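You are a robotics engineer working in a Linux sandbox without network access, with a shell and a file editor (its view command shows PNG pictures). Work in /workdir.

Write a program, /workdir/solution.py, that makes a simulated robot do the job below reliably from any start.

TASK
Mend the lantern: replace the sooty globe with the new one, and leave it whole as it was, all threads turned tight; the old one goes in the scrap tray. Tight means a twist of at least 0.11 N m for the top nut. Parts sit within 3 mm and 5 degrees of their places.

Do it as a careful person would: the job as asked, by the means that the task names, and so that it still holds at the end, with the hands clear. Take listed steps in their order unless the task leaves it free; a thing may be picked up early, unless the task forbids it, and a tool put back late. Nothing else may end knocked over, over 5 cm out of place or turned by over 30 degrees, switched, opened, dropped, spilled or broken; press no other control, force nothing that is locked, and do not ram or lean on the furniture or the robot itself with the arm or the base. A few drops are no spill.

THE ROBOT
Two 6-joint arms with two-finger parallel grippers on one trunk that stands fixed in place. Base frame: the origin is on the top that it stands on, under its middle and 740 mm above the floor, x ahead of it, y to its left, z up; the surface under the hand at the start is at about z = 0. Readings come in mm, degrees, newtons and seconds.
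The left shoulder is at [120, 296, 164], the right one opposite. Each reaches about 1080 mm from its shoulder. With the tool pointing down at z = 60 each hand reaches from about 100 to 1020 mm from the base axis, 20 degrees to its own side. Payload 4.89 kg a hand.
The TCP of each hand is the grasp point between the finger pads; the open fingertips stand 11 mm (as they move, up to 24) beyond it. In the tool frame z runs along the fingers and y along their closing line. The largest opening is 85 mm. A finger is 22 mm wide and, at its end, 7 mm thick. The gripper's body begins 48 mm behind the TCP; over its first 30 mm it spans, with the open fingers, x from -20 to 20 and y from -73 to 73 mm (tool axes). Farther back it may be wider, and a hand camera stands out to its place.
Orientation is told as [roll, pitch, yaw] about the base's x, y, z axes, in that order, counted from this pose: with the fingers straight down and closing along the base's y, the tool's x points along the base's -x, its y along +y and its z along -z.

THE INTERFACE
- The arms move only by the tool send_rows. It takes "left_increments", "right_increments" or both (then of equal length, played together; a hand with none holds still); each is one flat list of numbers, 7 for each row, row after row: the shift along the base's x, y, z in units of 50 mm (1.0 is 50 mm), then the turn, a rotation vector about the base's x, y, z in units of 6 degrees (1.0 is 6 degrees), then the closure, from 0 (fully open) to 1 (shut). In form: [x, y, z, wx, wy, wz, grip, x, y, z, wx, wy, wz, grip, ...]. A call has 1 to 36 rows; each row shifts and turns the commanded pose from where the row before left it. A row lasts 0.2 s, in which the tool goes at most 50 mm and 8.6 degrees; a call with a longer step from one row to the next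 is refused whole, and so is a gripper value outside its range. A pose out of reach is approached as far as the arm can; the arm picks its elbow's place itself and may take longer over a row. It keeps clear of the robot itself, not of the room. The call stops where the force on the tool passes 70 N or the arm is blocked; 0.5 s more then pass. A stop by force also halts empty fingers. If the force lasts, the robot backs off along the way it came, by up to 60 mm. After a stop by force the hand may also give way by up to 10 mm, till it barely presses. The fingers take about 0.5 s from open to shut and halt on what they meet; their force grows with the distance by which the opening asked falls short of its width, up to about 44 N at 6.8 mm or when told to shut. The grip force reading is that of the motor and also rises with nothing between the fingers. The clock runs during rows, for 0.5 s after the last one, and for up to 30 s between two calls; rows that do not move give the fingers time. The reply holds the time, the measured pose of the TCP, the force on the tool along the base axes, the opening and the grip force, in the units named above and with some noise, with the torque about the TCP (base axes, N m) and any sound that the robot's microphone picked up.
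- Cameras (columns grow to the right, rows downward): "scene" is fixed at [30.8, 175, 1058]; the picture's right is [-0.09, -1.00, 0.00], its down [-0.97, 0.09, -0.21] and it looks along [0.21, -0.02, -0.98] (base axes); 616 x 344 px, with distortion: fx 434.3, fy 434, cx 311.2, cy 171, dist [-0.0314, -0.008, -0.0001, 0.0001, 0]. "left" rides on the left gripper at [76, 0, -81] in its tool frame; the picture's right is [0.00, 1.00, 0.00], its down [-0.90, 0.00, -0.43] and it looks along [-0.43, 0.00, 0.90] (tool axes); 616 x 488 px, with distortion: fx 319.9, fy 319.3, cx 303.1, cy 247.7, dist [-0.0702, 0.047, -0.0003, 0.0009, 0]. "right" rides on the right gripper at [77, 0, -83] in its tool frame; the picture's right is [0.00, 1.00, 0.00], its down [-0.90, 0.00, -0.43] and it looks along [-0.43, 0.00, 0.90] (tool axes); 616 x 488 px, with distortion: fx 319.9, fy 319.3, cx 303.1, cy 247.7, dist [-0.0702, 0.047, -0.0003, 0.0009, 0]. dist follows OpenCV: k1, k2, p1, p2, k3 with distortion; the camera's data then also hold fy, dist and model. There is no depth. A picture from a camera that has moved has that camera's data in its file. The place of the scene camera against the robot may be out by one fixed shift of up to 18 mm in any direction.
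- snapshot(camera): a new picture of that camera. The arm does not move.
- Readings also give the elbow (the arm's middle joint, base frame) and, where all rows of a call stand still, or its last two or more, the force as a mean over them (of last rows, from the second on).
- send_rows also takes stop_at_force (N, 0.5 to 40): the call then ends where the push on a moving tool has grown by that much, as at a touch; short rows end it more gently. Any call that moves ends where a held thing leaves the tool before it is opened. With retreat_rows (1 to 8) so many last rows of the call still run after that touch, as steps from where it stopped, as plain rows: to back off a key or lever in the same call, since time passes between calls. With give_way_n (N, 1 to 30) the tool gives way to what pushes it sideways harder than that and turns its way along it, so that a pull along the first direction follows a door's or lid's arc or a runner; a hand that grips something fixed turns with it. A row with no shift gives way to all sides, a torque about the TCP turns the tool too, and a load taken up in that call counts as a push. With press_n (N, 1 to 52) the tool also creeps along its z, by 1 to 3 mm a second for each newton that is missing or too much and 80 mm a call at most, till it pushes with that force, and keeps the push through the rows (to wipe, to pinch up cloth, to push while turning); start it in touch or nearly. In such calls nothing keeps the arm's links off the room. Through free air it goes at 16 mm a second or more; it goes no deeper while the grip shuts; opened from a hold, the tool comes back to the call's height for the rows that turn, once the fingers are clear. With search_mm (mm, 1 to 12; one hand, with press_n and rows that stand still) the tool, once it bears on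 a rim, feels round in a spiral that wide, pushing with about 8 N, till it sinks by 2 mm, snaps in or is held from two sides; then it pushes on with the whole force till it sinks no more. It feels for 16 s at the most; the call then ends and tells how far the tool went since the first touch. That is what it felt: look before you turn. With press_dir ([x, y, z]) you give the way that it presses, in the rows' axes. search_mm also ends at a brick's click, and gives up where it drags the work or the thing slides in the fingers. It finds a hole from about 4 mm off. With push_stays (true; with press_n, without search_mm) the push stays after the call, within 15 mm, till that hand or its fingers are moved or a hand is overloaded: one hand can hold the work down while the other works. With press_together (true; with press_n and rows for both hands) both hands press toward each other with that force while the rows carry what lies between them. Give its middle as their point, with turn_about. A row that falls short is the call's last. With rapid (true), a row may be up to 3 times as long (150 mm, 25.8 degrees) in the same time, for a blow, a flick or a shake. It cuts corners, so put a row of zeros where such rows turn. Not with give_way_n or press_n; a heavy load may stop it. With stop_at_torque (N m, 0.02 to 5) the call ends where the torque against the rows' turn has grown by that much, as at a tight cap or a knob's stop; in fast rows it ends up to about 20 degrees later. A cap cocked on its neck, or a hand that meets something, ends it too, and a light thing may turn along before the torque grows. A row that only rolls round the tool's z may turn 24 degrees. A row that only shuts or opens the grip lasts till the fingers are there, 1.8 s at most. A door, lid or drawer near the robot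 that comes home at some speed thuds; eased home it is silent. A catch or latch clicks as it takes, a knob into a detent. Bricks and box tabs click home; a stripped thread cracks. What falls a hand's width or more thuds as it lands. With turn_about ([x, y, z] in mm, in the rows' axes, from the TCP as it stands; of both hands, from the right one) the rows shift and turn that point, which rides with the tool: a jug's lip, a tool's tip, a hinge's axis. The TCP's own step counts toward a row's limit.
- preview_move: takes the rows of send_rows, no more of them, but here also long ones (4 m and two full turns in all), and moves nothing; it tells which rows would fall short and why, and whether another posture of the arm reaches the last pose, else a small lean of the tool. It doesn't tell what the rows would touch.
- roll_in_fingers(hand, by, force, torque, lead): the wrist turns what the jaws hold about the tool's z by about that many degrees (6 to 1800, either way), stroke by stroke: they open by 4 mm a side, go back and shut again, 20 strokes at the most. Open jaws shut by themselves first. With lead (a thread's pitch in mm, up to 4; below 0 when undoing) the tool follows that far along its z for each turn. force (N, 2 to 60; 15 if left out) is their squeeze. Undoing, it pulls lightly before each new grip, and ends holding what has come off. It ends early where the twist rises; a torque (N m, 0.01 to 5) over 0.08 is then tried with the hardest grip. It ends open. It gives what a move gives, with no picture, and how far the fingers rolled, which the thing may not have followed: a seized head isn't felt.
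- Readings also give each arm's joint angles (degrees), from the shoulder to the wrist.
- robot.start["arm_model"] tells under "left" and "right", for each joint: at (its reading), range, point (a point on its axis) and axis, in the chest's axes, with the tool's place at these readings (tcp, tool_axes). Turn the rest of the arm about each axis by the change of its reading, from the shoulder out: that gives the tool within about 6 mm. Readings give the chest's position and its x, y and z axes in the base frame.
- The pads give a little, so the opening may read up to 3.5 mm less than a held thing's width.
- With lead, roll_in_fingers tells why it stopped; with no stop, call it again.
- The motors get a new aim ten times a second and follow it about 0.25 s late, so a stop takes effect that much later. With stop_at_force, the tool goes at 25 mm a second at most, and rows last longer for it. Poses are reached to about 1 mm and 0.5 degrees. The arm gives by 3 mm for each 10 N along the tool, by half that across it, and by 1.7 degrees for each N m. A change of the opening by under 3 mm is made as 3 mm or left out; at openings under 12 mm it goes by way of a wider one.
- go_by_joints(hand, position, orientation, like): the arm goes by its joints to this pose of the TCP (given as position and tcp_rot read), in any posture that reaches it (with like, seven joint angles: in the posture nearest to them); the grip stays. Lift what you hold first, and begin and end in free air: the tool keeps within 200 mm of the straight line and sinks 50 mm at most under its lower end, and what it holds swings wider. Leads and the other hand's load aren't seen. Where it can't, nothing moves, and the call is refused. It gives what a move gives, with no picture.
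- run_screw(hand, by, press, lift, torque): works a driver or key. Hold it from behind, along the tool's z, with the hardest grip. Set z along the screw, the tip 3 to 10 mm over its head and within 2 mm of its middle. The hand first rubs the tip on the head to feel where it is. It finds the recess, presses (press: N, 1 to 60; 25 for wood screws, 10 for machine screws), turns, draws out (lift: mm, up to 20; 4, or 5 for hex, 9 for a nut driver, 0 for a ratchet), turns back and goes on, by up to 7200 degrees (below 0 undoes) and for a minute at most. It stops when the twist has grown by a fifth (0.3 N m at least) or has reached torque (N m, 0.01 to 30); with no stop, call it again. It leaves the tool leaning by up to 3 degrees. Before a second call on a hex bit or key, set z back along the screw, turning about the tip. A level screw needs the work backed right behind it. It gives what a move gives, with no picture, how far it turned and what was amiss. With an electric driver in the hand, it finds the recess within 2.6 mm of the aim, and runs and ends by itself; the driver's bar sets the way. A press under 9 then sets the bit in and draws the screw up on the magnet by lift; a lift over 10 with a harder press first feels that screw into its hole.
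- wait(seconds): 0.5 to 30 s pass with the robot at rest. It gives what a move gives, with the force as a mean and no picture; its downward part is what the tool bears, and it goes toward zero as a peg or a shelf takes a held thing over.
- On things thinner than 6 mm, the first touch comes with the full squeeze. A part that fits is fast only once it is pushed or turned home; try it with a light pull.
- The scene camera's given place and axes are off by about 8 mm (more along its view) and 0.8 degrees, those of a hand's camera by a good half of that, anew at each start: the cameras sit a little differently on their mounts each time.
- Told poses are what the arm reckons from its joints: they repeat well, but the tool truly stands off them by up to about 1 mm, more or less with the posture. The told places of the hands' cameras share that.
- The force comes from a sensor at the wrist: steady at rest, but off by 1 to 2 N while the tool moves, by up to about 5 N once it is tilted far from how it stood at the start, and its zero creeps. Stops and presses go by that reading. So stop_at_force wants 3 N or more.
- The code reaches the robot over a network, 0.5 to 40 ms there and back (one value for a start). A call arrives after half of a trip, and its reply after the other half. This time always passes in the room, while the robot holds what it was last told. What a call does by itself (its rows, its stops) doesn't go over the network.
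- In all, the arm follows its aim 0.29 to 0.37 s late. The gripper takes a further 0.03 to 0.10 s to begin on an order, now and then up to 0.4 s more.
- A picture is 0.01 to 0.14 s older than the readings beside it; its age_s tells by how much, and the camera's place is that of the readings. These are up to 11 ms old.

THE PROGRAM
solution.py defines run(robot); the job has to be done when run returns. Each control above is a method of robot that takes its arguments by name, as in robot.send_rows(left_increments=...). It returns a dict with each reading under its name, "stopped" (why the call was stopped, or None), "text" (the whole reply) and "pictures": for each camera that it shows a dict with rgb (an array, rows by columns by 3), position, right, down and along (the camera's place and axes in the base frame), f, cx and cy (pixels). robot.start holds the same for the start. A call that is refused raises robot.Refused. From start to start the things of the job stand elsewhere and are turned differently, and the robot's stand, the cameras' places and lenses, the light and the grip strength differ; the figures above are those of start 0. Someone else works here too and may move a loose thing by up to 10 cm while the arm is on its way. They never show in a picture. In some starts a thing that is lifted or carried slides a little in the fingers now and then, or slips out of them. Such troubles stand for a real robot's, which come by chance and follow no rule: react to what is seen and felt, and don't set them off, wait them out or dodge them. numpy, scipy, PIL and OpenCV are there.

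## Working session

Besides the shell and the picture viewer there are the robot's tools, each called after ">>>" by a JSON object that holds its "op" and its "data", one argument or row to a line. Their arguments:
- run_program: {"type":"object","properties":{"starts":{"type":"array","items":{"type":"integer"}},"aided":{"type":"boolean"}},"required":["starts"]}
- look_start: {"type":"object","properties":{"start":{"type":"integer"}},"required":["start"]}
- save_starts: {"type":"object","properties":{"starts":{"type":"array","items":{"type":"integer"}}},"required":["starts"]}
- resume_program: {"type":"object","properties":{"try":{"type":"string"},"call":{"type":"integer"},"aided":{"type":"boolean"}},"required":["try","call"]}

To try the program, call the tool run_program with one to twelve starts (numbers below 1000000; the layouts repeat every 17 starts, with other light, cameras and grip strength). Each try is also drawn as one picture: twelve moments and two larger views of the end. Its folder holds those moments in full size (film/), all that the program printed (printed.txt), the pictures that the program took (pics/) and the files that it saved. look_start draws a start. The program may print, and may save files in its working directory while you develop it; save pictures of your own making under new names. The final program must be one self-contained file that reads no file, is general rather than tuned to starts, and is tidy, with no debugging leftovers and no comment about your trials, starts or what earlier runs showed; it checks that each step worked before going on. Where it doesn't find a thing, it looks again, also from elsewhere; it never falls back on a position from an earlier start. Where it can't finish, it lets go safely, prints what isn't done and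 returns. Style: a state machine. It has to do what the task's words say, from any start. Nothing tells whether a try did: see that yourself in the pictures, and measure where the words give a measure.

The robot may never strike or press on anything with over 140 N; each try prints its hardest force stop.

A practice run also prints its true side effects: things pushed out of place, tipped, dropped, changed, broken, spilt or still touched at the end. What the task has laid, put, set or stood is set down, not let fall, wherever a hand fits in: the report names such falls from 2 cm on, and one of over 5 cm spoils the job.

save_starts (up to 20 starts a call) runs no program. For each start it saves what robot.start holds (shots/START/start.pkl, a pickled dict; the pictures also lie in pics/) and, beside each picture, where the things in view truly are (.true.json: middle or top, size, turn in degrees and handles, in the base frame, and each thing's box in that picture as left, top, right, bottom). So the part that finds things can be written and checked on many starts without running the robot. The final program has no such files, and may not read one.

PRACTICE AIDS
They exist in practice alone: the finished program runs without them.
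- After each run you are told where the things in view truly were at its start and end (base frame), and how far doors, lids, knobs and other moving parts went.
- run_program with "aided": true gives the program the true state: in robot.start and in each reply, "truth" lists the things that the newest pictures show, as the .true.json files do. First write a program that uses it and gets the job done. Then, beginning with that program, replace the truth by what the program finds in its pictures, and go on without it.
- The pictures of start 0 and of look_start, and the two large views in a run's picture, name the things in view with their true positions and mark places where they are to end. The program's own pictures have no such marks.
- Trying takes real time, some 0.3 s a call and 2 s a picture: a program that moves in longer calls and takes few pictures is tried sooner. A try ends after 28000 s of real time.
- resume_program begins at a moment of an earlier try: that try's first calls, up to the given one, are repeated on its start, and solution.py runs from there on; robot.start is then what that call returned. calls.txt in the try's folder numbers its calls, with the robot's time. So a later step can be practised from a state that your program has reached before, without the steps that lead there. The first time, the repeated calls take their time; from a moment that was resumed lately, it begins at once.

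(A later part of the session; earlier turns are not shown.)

>>> {"op": "run_program", "data": {
  "starts": [77,49,52,59,64,44,34,51,78,79],
  "aided": true
}}

```text
start 77: the program ran to its end; ended at 536 s after 310 calls; force stops 0; side effects: none; picture: runs/041_start77/film.png
truly, at the start (base frame, mm): lantern tank middle [230.0, 111.0, 97.0], turned -146.0 degrees; new globe middle [103.0, 162.0, 35.0], turned 62.0 degrees; lantern hood middle [230.0, 111.0, 165.0], turned -146.0 degrees; top nut middle [230.0, 111.0, 194.0], turned -146.0 degrees; scrap tray top [445.0, 403.0, 4.0], turned -135.0 degrees
truly, at the end (base frame, mm): lantern tank middle [231.0, 111.0, 97.0], turned -146.0 degrees; lantern hood middle [231.0, 111.0, 164.0], turned -143.0 degrees; top nut middle [231.0, 111.0, 194.0], turned -139.0 degrees; scrap tray middle [445.0, 403.0, 13.0], turned -135.0 degrees
The lantern is mended.
LEFT 7.0 peak 0.28 grip 24.1
311 calls 895 s

start 49: the program ran to its end; ended at 543 s after 324 calls; force stops 0; side effects: none; picture: runs/041_start49/film.png
truly, at the start (base frame, mm): lantern tank middle [193.0, 47.0, 97.0], turned -146.0 degrees; new globe middle [73.0, -87.0, 35.0], turned 46.0 degrees; lantern hood middle [193.0, 47.0, 165.0], turned -146.0 degrees; top nut middle [193.0, 47.0, 194.0], turned -146.0 degrees; sooty globe middle [193.0, 47.0, 119.0], turned -146.0 degrees; scrap tray top [304.0, 262.0, 4.0], turned -135.0 degrees; lantern leaflet middle [547.0, 22.0, 133.0], turned -152.0 degrees
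truly, at the end (base frame, mm): lantern tank middle [195.0, 47.0, 97.0], turned -174.0 degrees; new globe middle [195.0, 46.0, 119.0], turned 15.0 degrees; lantern hood middle [195.0, 46.0, 164.0], turned -174.0 degrees; top nut middle [195.0, 47.0, 194.0], turned 78.0 degrees; sooty globe middle [306.0, 260.0, 39.0], turned -105.0 degrees; scrap tray top [304.0, 262.0, 4.0], turned -135.0 degrees; scrap tray middle [304.0, 262.0, 13.0], turned -135.0 degrees; lantern leaflet middle [547.0, 22.0, 133.0], turned -152.0 degrees
The lantern is mended.
LEFT 7.0 peak 0.2 grip 25.5
325 calls 868 s

start 52: the program ran to its end; ended at 526 s after 311 calls; force stops 0; side effects: none; picture: runs/041_start52/film.png
truly, at the start (base frame, mm): lantern tank middle [205.0, 12.0, 97.0], turned -112.0 degrees; new globe middle [341.0, -254.0, 35.0], turned -153.0 degrees; lantern hood middle [205.0, 12.0, 165.0], turned -112.0 degrees; top nut middle [205.0, 12.0, 194.0], turned -112.0 degrees; sooty globe middle [205.0, 12.0, 119.0], turned -112.0 degrees; scrap tray top [230.0, 300.0, 4.0], turned -90.0 degrees; lantern leaflet middle [582.0, 356.0, 133.0], turned -91.0 degrees
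truly, at the end (base frame, mm): lantern tank middle [208.0, 13.0, 97.0], turned -122.0 degrees; new globe middle [208.0, 13.0, 119.0], turned -156.0 degrees; lantern hood middle [208.0, 13.0, 164.0], turned -128.0 degrees; top nut middle [208.0, 13.0, 194.0], turned -134.0 degrees; sooty globe middle [229.0, 301.0, 39.0], turned -105.0 degrees; scrap tray top [230.0, 300.0, 4.0], turned -90.0 degrees; scrap tray middle [230.0, 300.0, 13.0], turned -90.0 degrees
The lantern is mended.
LEFT 3.0 peak 0.21 grip 27.1
312 calls 882 s

start 59: the program ran to its end; ended at 577 s after 338 calls; force stops 0; side effects: none; picture: runs/041_start59/film.png
truly, at the start (base frame, mm): lantern tank middle [216.0, 108.0, 97.0], turned -68.0 degrees; new globe middle [99.0, -43.0, 35.0], turned 29.0 degrees; lantern hood middle [216.0, 108.0, 165.0], turned -68.0 degrees; top nut middle [216.0, 108.0, 194.0], turned -68.0 degrees; scrap tray top [375.0, 332.0, 4.0], turned -135.0 degrees; lantern leaflet middle [572.0, 24.0, 133.0], turned -148.0 degrees; scrap tray middle [375.0, 332.0, 13.0], turned -135.0 degrees
truly, at the end (base frame, mm): lantern tank middle [214.0, 105.0, 97.0], turned -69.0 degrees; lantern hood middle [214.0, 105.0, 164.0], turned -59.0 degrees; top nut middle [214.0, 105.0, 194.0], turned 144.0 degrees; sooty globe middle [375.0, 332.0, 39.0], turned -37.0 degrees; scrap tray top [375.0, 332.0, 4.0], turned -135.0 degrees; scrap tray middle [375.0, 332.0, 13.0], turned -135.0 degrees; lantern leaflet middle [572.0, 24.0, 133.0], turned -148.0 degrees
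park: the part has slipped out of the left hand
The lantern is mended.
LEFT 5.0 peak 0.24 grip 18.2
339 calls 961 s

start 64: the program ran to its end; ended at 518 s after 312 calls; force stops 0; side effects: none; picture: runs/041_start64/film.png
truly, at the start (base frame, mm): lantern tank middle [287.0, 135.0, 97.0], turned -73.0 degrees; new globe middle [49.0, 114.0, 35.0], turned -126.0 degrees; lantern hood middle [287.0, 135.0, 165.0], turned -73.0 degrees; top nut middle [287.0, 135.0, 194.0], turned -73.0 degrees; sooty globe middle [287.0, 135.0, 119.0], turned -73.0 degrees; scrap tray top [445.0, 403.0, 4.0], turned -135.0 degrees; lantern leaflet middle [679.0, 149.0, 133.0], turned -134.0 degrees
truly, at the end (base frame, mm): lantern tank middle [290.0, 136.0, 97.0], turned -81.0 degrees; new globe middle [291.0, 136.0, 119.0], turned -106.0 degrees; lantern hood middle [290.0, 136.0, 164.0], turned -78.0 degrees; top nut middle [290.0, 136.0, 194.0], turned 160.0 degrees; sooty globe middle [449.0, 401.0, 39.0], turned -54.0 degrees; scrap tray middle [445.0, 403.0, 13.0], turned -135.0 degrees; lantern leaflet middle [679.0, 149.0, 133.0], turned -134.0 degrees
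The lantern is mended.
LEFT 10.0 peak 0.28 grip 32.5
313 calls 880 s

start 44: the program ran to its end; ended at 569 s after 345 calls; force stops 0; side effects: none; picture: runs/041_start44/film.png
truly, at the start (base frame, mm): lantern tank middle [131.0, -15.0, 97.0], turned -95.0 degrees; new globe middle [199.0, -178.0, 35.0], turned -23.0 degrees; lantern hood middle [131.0, -15.0, 165.0], turned -95.0 degrees; top nut middle [131.0, -15.0, 194.0], turned -95.0 degrees; sooty globe middle [131.0, -15.0, 119.0], turned -95.0 degrees; scrap tray top [191.0, 146.0, 4.0], turned 7.0 degrees
truly, at the end (base frame, mm): lantern tank middle [130.0, -17.0, 97.0], turned -93.0 degrees; new globe middle [130.0, -17.0, 119.0], turned 97.0 degrees; lantern hood middle [130.0, -16.0, 164.0], turned -104.0 degrees; top nut middle [130.0, -17.0, 194.0], turned 177.0 degrees; sooty globe middle [188.0, 147.0, 39.0], turned -39.0 degrees; scrap tray top [191.0, 146.0, 4.0], turned 7.0 degrees; scrap tray middle [191.0, 146.0, 13.0], turned 7.0 degrees
The lantern is mended.
LEFT 12.0 peak 0.28 grip 23.7
346 calls 918 s

start 34: the program ran to its end; ended at 532 s after 310 calls; force stops 0; side effects: none; picture: runs/041_start34/film.png
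truly, at the start (base frame, mm): lantern tank middle [203.0, 116.0, 97.0], turned -94.0 degrees; new globe middle [294.0, -84.0, 35.0], turned -116.0 degrees; lantern hood middle [203.0, 116.0, 165.0], turned -94.0 degrees; top nut middle [203.0, 116.0, 194.0], turned -94.0 degrees; sooty globe middle [203.0, 116.0, 119.0], turned -94.0 degrees; scrap tray top [280.0, 450.0, 4.0], turned -90.0 degrees; lantern leaflet middle [562.0, 295.0, 133.0], turned -74.0 degrees; scrap tray middle [280.0, 450.0, 13.0], turned -90.0 degrees
truly, at the end (base frame, mm): lantern tank middle [204.0, 116.0, 97.0], turned -93.0 degrees; new globe middle [205.0, 117.0, 119.0], turned -116.0 degrees; lantern hood middle [204.0, 116.0, 164.0], turned -85.0 degrees; top nut middle [204.0, 116.0, 194.0], turned -128.0 degrees; sooty globe middle [277.0, 449.0, 39.0], turned -61.0 degrees; scrap tray top [280.0, 450.0, 4.0], turned -90.0 degrees; scrap tray middle [280.0, 450.0, 13.0], turned -90.0 degrees; lantern leaflet middle [562.0, 295.0, 133.0], turned -74.0 degrees
The lantern is mended.
LEFT 7.0 peak 0.33 grip 33.2
311 calls 890 s

start 51: the program ran to its end; ended at 520 s after 302 calls; force stops 0; side effects: none; picture: runs/041_start51/film.png
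truly, at the start (base frame, mm): lantern tank middle [203.0, 116.0, 97.0], turned -94.0 degrees; new globe middle [294.0, -84.0, 35.0], turned -116.0 degrees; lantern hood middle [203.0, 116.0, 165.0], turned -94.0 degrees; top nut middle [203.0, 116.0, 194.0], turned -94.0 degrees; sooty globe middle [203.0, 116.0, 119.0], turned -94.0 degrees; scrap tray top [280.0, 450.0, 4.0], turned -90.0 degrees; lantern leaflet middle [562.0, 295.0, 133.0], turned -74.0 degrees
truly, at the end (base frame, mm): lantern tank middle [203.0, 117.0, 97.0], turned -100.0 degrees; lantern hood middle [203.0, 116.0, 164.0], turned 170.0 degrees; top nut middle [203.0, 117.0, 194.0], turned -118.0 degrees; sooty globe middle [277.0, 450.0, 39.0], turned -60.0 degrees; scrap tray top [280.0, 450.0, 4.0], turned -90.0 degrees; scrap tray middle [280.0, 450.0, 13.0], turned -90.0 degrees; lantern leaflet middle [562.0, 295.0, 133.0], turned -74.0 degrees
The lantern is mended.
LEFT 12.0 peak 0.32 grip 39.9
303 calls 851 s

start 78: the program ran to its end; ended at 519 s after 311 calls; force stops 0; side effects: none; picture: runs/041_start78/film.png
truly, at the start (base frame, mm): lantern tank middle [131.0, -15.0, 97.0], turned -95.0 degrees; new globe middle [199.0, -178.0, 35.0], turned -23.0 degrees; lantern hood middle [131.0, -15.0, 165.0], turned -95.0 degrees; top nut middle [131.0, -15.0, 194.0], turned -95.0 degrees; scrap tray top [191.0, 146.0, 4.0], turned 7.0 degrees; lantern leaflet middle [517.0, 388.0, 133.0], turned -100.0 degrees
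truly, at the end (base frame, mm): lantern tank middle [135.0, -14.0, 97.0], turned -121.0 degrees; lantern hood middle [136.0, -14.0, 164.0], turned -135.0 degrees; top nut middle [135.0, -14.0, 194.0], turned -175.0 degrees; sooty globe middle [190.0, 146.0, 39.0], turned -42.0 degrees; scrap tray top [191.0, 146.0, 4.0], turned 7.0 degrees; scrap tray middle [191.0, 146.0, 13.0], turned 7.0 degrees
The lantern is mended.
LEFT 2.0 peak 0.19 grip 34.9
312 calls 875 s

start 79: the program ran to its end; ended at 163 s after 74 calls; force stops 0; side effects: none; picture: runs/041_start79/film.png
truly, at the start (base frame, mm): lantern tank middle [273.0, 1.0, 97.0], turned -154.0 degrees; new globe middle [102.0, 90.0, 35.0], turned 52.0 degrees; lantern hood middle [273.0, 1.0, 165.0], turned -154.0 degrees; top nut middle [273.0, 1.0, 194.0], turned -154.0 degrees; scrap tray top [375.0, 332.0, 4.0], turned -135.0 degrees; lantern leaflet middle [650.0, 211.0, 133.0], turned -149.0 degrees
truly, at the end (base frame, mm): lantern tank middle [273.0, 2.0, 97.0], turned -154.0 degrees; new globe middle [102.0, 90.0, 35.0], turned 52.0 degrees; lantern hood middle [273.0, 2.0, 165.0], turned -154.0 degrees; top nut middle [273.0, 2.0, 200.0], turned -131.0 degrees; scrap tray top [375.0, 332.0, 4.0], turned -135.0 degrees; scrap tray middle [375.0, 332.0, 13.0], turned -135.0 degrees
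park: there is no room for the top nut
park: there is no room for the top nut
park: there is no room for the top nut
park: there is no room for the top nut
park: there is no room for the top nut
park: there is no room for the top nut
park: there is no room for the top nut
give_up: there is no room for the top nut
Not done: the sooty globe is not in its place; the new globe is not in its place; the top nut is not in its place; the top nut is not known to be tight.
75 calls 286 s
```

```bash
cd /workdir && ls && wc -l src/*.py && cat src/10_head.py
```

```text
ba.py
body.py
build.sh
build1.sh
buildx.sh
cam0.py
dev.py
ed.py
exp1.py
exp_check.py
exp_drop.py
exp_one.py
exp_tw.py
exp_walk.py
final_a.py
lg.py
lib0.py
mm.py
mont.py
offl.py
pics
runs
shots
solution.py
src
src_015
start0
t1.py
t10.py
t11.py
t2.py
t3.py
t4.py
t5.py
t6.py
t7.py
t8.py
t9.py
tab2.py
tabulate.py
tstat.py
yawstat.py
   58 src/10_head.py
   70 src/20_shapes.py
  286 src/30_vision.py
  129 src/40_search.py
  278 src/50_arm.py
  254 src/60_bench.py
  688 src/70_job.py
   57 src/90_dev.py
 1820 total
"""Mend the lantern: swap the sooty globe for the new one and put everything back tight.

The hand cameras find the parts by fitting their turned outlines to the pictures.  A state
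machine takes the lantern apart and builds it up again, checking each step by sight and by feel.
Lengths are in mm, angles in degrees, forces in N, twists in N m; places are in the base frame.
"""
import copy
from dataclasses import dataclass, field, replace
from enum import Enum, auto

import cv2
import numpy as np
from scipy.spatial.transform import Rotation

UP = np.array([0.0, 0.0, 1.0])
TOOL_DOWN = np.diag([-1.0, 1.0, -1.0])


class Trouble(Exception):
    """A step has not worked out."""


def turn(vector):
    """The matrix of a rotation vector in degrees."""
    return Rotation.from_rotvec(np.asarray(vector, float), degrees=True).as_matrix()


def turn_vector(matrix):
    return Rotation.from_matrix(matrix).as_rotvec(degrees=True)


def heading(angle):
    return np.array([np.cos(np.radians(angle)), np.sin(np.radians(angle)), 0.0])


def at_height(place, z):
    return np.array([place[0], place[1], z], float)


def apart(a, b):
    """The level distance between two places."""
    return float(np.hypot(a[0] - b[0], a[1] - b[1]))


def unit(v):
    return v / np.maximum(np.linalg.norm(v, axis=-1, keepdims=True), 1e-9)


def length(v):
    return float(np.linalg.norm(v))


def swing(a, b):
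    """The least rotation that takes direction a to direction b, as a vector in degrees."""
    normal = np.cross(a, b)
    return unit(normal) * np.degrees(np.arctan2(length(normal), np.dot(a, b)))
```

```bash
cd /workdir && cat src/50_arm.py
```

```text
# ---------------------------------------------------------------------------------------------
# The arms

ROW_SHIFT, ROW_TURN, MOST_ROWS = 50.0, 6.0, 36
OPEN = 85.0
SQUEEZE, FIRM = 5.5, 9.0   # by how much the opening asked falls short of a part's width
TOUCH = 3.5
CRUISE = 320.0             # height of the TCP at which the empty hand passes over everything
PALM = [                   # balls (x, y, z, radius) round the hand, its camera and its plug box
    (0, 0, -72, 24), (0, 0, -115, 40), (0, 0, -160, 42), (0, 0, -200, 45), (0, 0, -242, 55),
    (81, 0, -97, 28), (50, 0, -125, 25), (-47, 0, -93, 17), (-47, 0, -113, 17)]


@dataclass
class Pose:
    """A pose of the TCP: its yaw runs on past half a turn, and its lean is a level rotation vector."""
    position: np.ndarray
    yaw: float
    lean: np.ndarray = field(default_factory=lambda: np.zeros(3))

    @classmethod
    def of(cls, position, axes, near):
        """The pose with these tool axes whose yaw is nearest to the given one."""
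        lean = swing(-UP, axes[:, 2])
        yaw = turn_vector(turn(-lean) @ axes @ TOOL_DOWN)[2]
        return cls(position, near + (yaw - near + 180) % 360 - 180, lean)

    def axes(self):
        return turn(self.lean) @ turn(self.yaw * UP) @ TOOL_DOWN

    def at(self, z):
        return Pose(at_height(self.position, z), self.yaw, self.lean)

    def moved(self, shift=0.0, yaw=0.0):
        return Pose(self.position + shift, self.yaw + yaw, self.lean)

    def backed(self, distance):
        return self.moved(-distance * self.axes()[:, 2])

    def toward(self, other, share):
        return Pose(*(a + share * (b - a) for a, b in
                      ((self.position, other.position), (self.yaw, other.yaw), (self.lean, other.lean))))

    def angle_to(self, other):
        return abs(other.yaw - self.yaw) + length(other.lean - self.lean)

    def distance_to(self, other):
        return length(other.position - self.position)

    def near(self, other, miss):
        return self.distance_to(other) <= miss and self.angle_to(other) <= miss


@dataclass(eq=False)
class Hold:
    """A way to grip a turned part."""
    radius: float          # where on the part the pads touch
    height: float
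    way: float             # the angle from its axis to the side that the hand comes from
    back: float            # how far the TCP stays behind the pads' touch
    width: float           # the opening with the part in it
    pinch: bool = False    # the fingers close in a plane through its axis instead of across it
    anyhow: bool = False   # they take it as if it stood upright, and let it turn between them

    def opening(self):
        return OPEN if self.way == 0 else min(self.width + 32, OPEN)

    def frames(self, body):
        """Each position and axes of the tool that hold the body in this way."""
        if self.anyhow:
            body = Body(body.stack, body.middle() - self.height * UP)
        axis = body.axes[:, 2]
        upward, outward, _ = heading(self.way)
        for spin in range(0, 360, 15):
            out, across = body.axes @ heading(spin), body.axes @ heading(spin + 90)
            z = -upward * axis - outward * out
            closing = np.cross(z, across) if self.pinch else across
            for y in (closing, -closing)[:2 if self.way % 180 else 1]:
                yield (body.foot + self.radius * out + self.height * axis - self.back * z,
                       np.column_stack([np.cross(y, z), y, z]))


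class Arm:
    """One arm: `aim` is the pose last asked of it, `pose` the one it reports."""

    def __init__(self, robot, side, headroom):
        self.robot, self.side, self.headroom = robot, side, headroom
        self.base = at_height(robot.start["arm_model"][side]["point"][0], 0)
        self.outward = np.sign(self.base[1])
        self.home = Pose(np.array([370.0, 440.0 * self.outward, 400.0]), 0.0)
        self.mount, self.calibrated = np.zeros(6), False
        self.asked_gap = OPEN
        self.hold = None
        self.load = None   # what it carries, as a Body in tool axes
        self._read(robot.start, self.home.yaw)
        self.aim = self.pose

    def _read(self, reply, near_yaw):
        def reading(name):
            return np.array(reply[f"{self.side}_{name}"], float)

        rotation = Rotation.from_euler("xyz", reading("tcp_rot"), degrees=True).as_matrix()
        self.pose = Pose.of(reading("position"), rotation @ TOOL_DOWN, near_yaw)
        self.force, self.twist = reading("force"), float(reading("ft_torque")[2])
        self.gap, self.squeeze = float(reading("finger_gap")), float(reading("finger_force"))

    def look(self):
        picture = self.robot.snapshot(camera=self.side)["pictures"][self.side]
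        return View(picture, self.mount, (self.pose.position, self.pose.axes(), self.gap))

    # What it holds

    def has_hold(self):
        return self.squeeze > 5 and abs(self.gap - self.hold.width) < min(4, 0.7 * self.hold.width)

    def carried(self, pose=None):
        """The load as a body in the base frame."""
        pose = pose or self.pose
        axes = pose.axes()
        return Body(self.load.stack, pose.position + axes @ self.load.foot, axes @ self.load.axes)

    def carry(self, body):
        axes = self.pose.axes()
        self.load = Body(body.stack, (body.foot - self.pose.position) @ axes, axes.T @ body.axes)

    def pose_for(self, spot, yaw, most_lean=90.0):
        """The pose that stands the load on the spot, as nearly upright as that much lean allows."""
        level = Pose(spot, yaw)
        axis = self.carried(level).axes[:, 2]
        lean = swing(axis if axis[2] > -0.9 else level.axes()[:, 0], UP)
        pose = Pose(spot, yaw, unit(lean) * min(length(lean), most_lean))
        body = self.carried(pose)
        return pose.moved(spot - (body.foot if body.tilt() < 1 else body.spot()))

    # Its own shape

    def bearing(self, place):
        """The way that the arm points when its wrist hangs over this place."""
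        x, y, _ = place - self.base
        sidestep = np.arcsin(min(134 / np.hypot(x, y), 1.0))
        return float(np.degrees(np.arctan2(y, x) + self.outward * sidestep))

    def roll(self, pose):
        """About how far the last joint is turned in this pose."""
        return pose.yaw - self.bearing(pose.position)

    def balls(self, pose, gap=OPEN):
        """Balls (x, y, z, radius) that cover the hand, the wrist and the end of the forearm."""
        tip, axes = fingertip(gap), pose.axes()
        finger = [(11, gap / 2 + 3, tip, 0), (-11, gap / 2 + 3, tip, 0), (0, gap / 2 + 2, tip - 10, 8),
                  (0, gap / 2 + 10, tip - 38, 18), (0, gap / 7 + 40, -60, 23)]
        hand = np.array([(x, side * y, z, radius) for x, y, z, radius in finger for side in (-1, 1)] + PALM)
        hand[:, :3] = pose.position + hand[:, :3] @ axes.T
        centre = pose.position - 242 * axes[:, 2]
        ahead, beside = heading(self.bearing(centre)), heading(self.bearing(centre) + 90)
        joint = centre - 100 * unit(np.cross(axes[:, 2], beside))
        wrist = [(*joint + across * self.outward * beside + back * (0.5 * UP - 0.87 * ahead), radius)
                 for across, back, radius in ((0, 0, 55), (70, 0, 55), (140, 0, 60), (130, 90, 50), (130, 180, 50))]
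        return np.vstack([hand, wrist])

    def crowds_other_arm(self, pose):
        """Whether the hand comes near the other one, which waits at the mirror image of this one's home."""
        own, other = self.balls(pose), self.balls(self.home) * [1, -1, 1, 1]
        gaps = np.linalg.norm(own[:, None, :3] - other[:, :3], axis=-1) - own[:, 3:] - other[:, 3]
        return gaps.min() < 30

    # Moving

    def _rows(self, path):
        rows = []
        for a, b in zip([self.aim] + path, path):
            rows += [*(b.position - a.position) / ROW_SHIFT, *turn_vector(b.axes() @ a.axes().T) / ROW_TURN,
                     np.clip(1 - self.asked_gap / OPEN, 0, 1)]
        return {f"{self.side}_increments": [float(number) for number in rows]}

    def _divide(self, poses, step, angle):
        path = []
        for a, b in zip([self.aim] + poses, poses):
            count = int(max(a.distance_to(b) / step, a.angle_to(b) / angle)) + 1
            path += [a.toward(b, (i + 1) / count) for i in range(count)]
        return path

    def _route(self, pose):
        """Round the arm's base to the pose: high over everything, but with a load no higher than need be."""
        start, end = self.aim.at(0), pose.at(0)
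        ways = np.array([start.position, end.position])[:, :2] - self.base[:2]
        reaches, angles = np.hypot(*ways.T), np.degrees(np.arctan2(ways[:, 1], ways[:, 0]))
        span = start.distance_to(end) + 1.5 * start.angle_to(end)
        shares = np.linspace(0, 1, int(span / 24 if self.load else abs(angles[1] - angles[0]) / 20) + 2)
        places = [self.base + np.interp(s, (0, 1), reaches) * heading(np.interp(s, (0, 1), angles)) for s in shares]
        track = [replace(start.toward(end, share), position=place) for share, place in zip(shares, places)]
        if self.load:
            needs = np.array([self.headroom(self.balls(p, self.gap), self.carried(p)) for p in track])
            needs = np.minimum(needs, CRUISE + self.load.foot[2])
            needs[[0, -1]] = np.maximum(needs[[0, -1]], [self.aim.position[2], pose.position[2]])
            heights = (needs - 3 * span * np.abs(shares[:, None] - shares)).max(axis=1)
        else:
            heights = np.interp(shares, (0, 1), np.maximum([self.aim.position[2], pose.position[2]], CRUISE))
        return [p.at(z) for p, z in zip(track, heights)] + [pose]

    def can_reach(self, *poses):
        """Whether the arm gets to the first pose by its route, on to the others and up again."""
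        route, back = self._route(poses[0]), poses[-1].backed(55)
        way_out = [back, back.at(CRUISE)] if back.position[2] < CRUISE else []
        path = self._divide([*route[:-2:len(route) // 12 + 1], *route[-2:], *poses[1:], *way_out], 500, 45)
        if any(self.crowds_other_arm(pose) for pose in path):
            return False
        try:
            return "short" not in self.robot.preview_move(**self._rows(path))["text"]
        except self.robot.Refused:
            return False

    def move(self, *poses, step=40.0, angle=8.0, **guards):
        """Go through the poses by step mm or angle degrees a row; tell what stopped it, if anything."""
        path = self._divide(list(poses), step, angle)
        path.append(path[-1])
        stopped = ""
        while path and not stopped:
            part, path = path[:MOST_ROWS], path[MOST_ROWS:]
            reply = self.robot.send_rows(**self._rows(part), **guards)
            stopped = reply["stopped"] or ""
            self._read(reply, (self.aim.yaw + part[-1].yaw) / 2)
            self.aim = part[-1]
        if stopped:
            self.aim = Pose(at_height(self.aim.position, self.pose.position[2]), self.pose.yaw, self.aim.lean)
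        if "give_way_n" in guards or not self.aim.near(self.pose, 2.0):
            self.aim = self.pose
        if self.load and not self.has_hold():
            raise Trouble(f"the part has slipped out of the {self.side} hand")
        return stopped

    def go(self, *poses, **pace):
        """Move through free air, and make sure of arriving."""
        for way in (poses, poses[-1:]):
            if self.move(*way, **pace):
                raise Trouble(f"the {self.side} hand was stopped on its way")
            if self.pose.near(poses[-1], 2.0):
                return
            if not self.pose.near(poses[-1], 15.0):
                break
        raise Trouble(f"the {self.side} hand falls short")

    def settle(self, pose):
        """Make a short move, and take up what is left of the miss."""
        self.move(pose)
        for _ in range(2):
            if self.pose.distance_to(pose) > 0.7:
                self.aim = Pose(self.pose.position, self.aim.yaw, self.aim.lean)
                self.move(pose)

    def rise(self):
        """Take the empty hand straight up, or toward its base if the other arm is in the way."""
        if self.aim.position[2] < CRUISE - 2:
            top = Pose(at_height(self.aim.position, CRUISE), self.aim.yaw)
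            self.move(self.aim.at(CRUISE), top)
            if not self.pose.near(top, 15.0):
                self.go(top.moved(80 * unit(self.base - top.at(0).position)))

    def travel(self, pose):
        if not self.aim.near(pose, 0.5):
            if not self.load:
                self.rise()
            self.go(*self._route(pose), step=30.0 if self.load else 45.0)

    def feel(self, pose, step, force=TOUCH):
        """Go slowly to the pose; tell whether something was met first."""
        return self.move(pose, step=step, stop_at_force=force)

    def grip(self, gap):
        if gap != self.asked_gap:
            self.asked_gap = gap
            self.move(self.aim)

    def let_go(self):
        self.load = None
        self.grip(self.hold.opening() if self.hold else OPEN)
```

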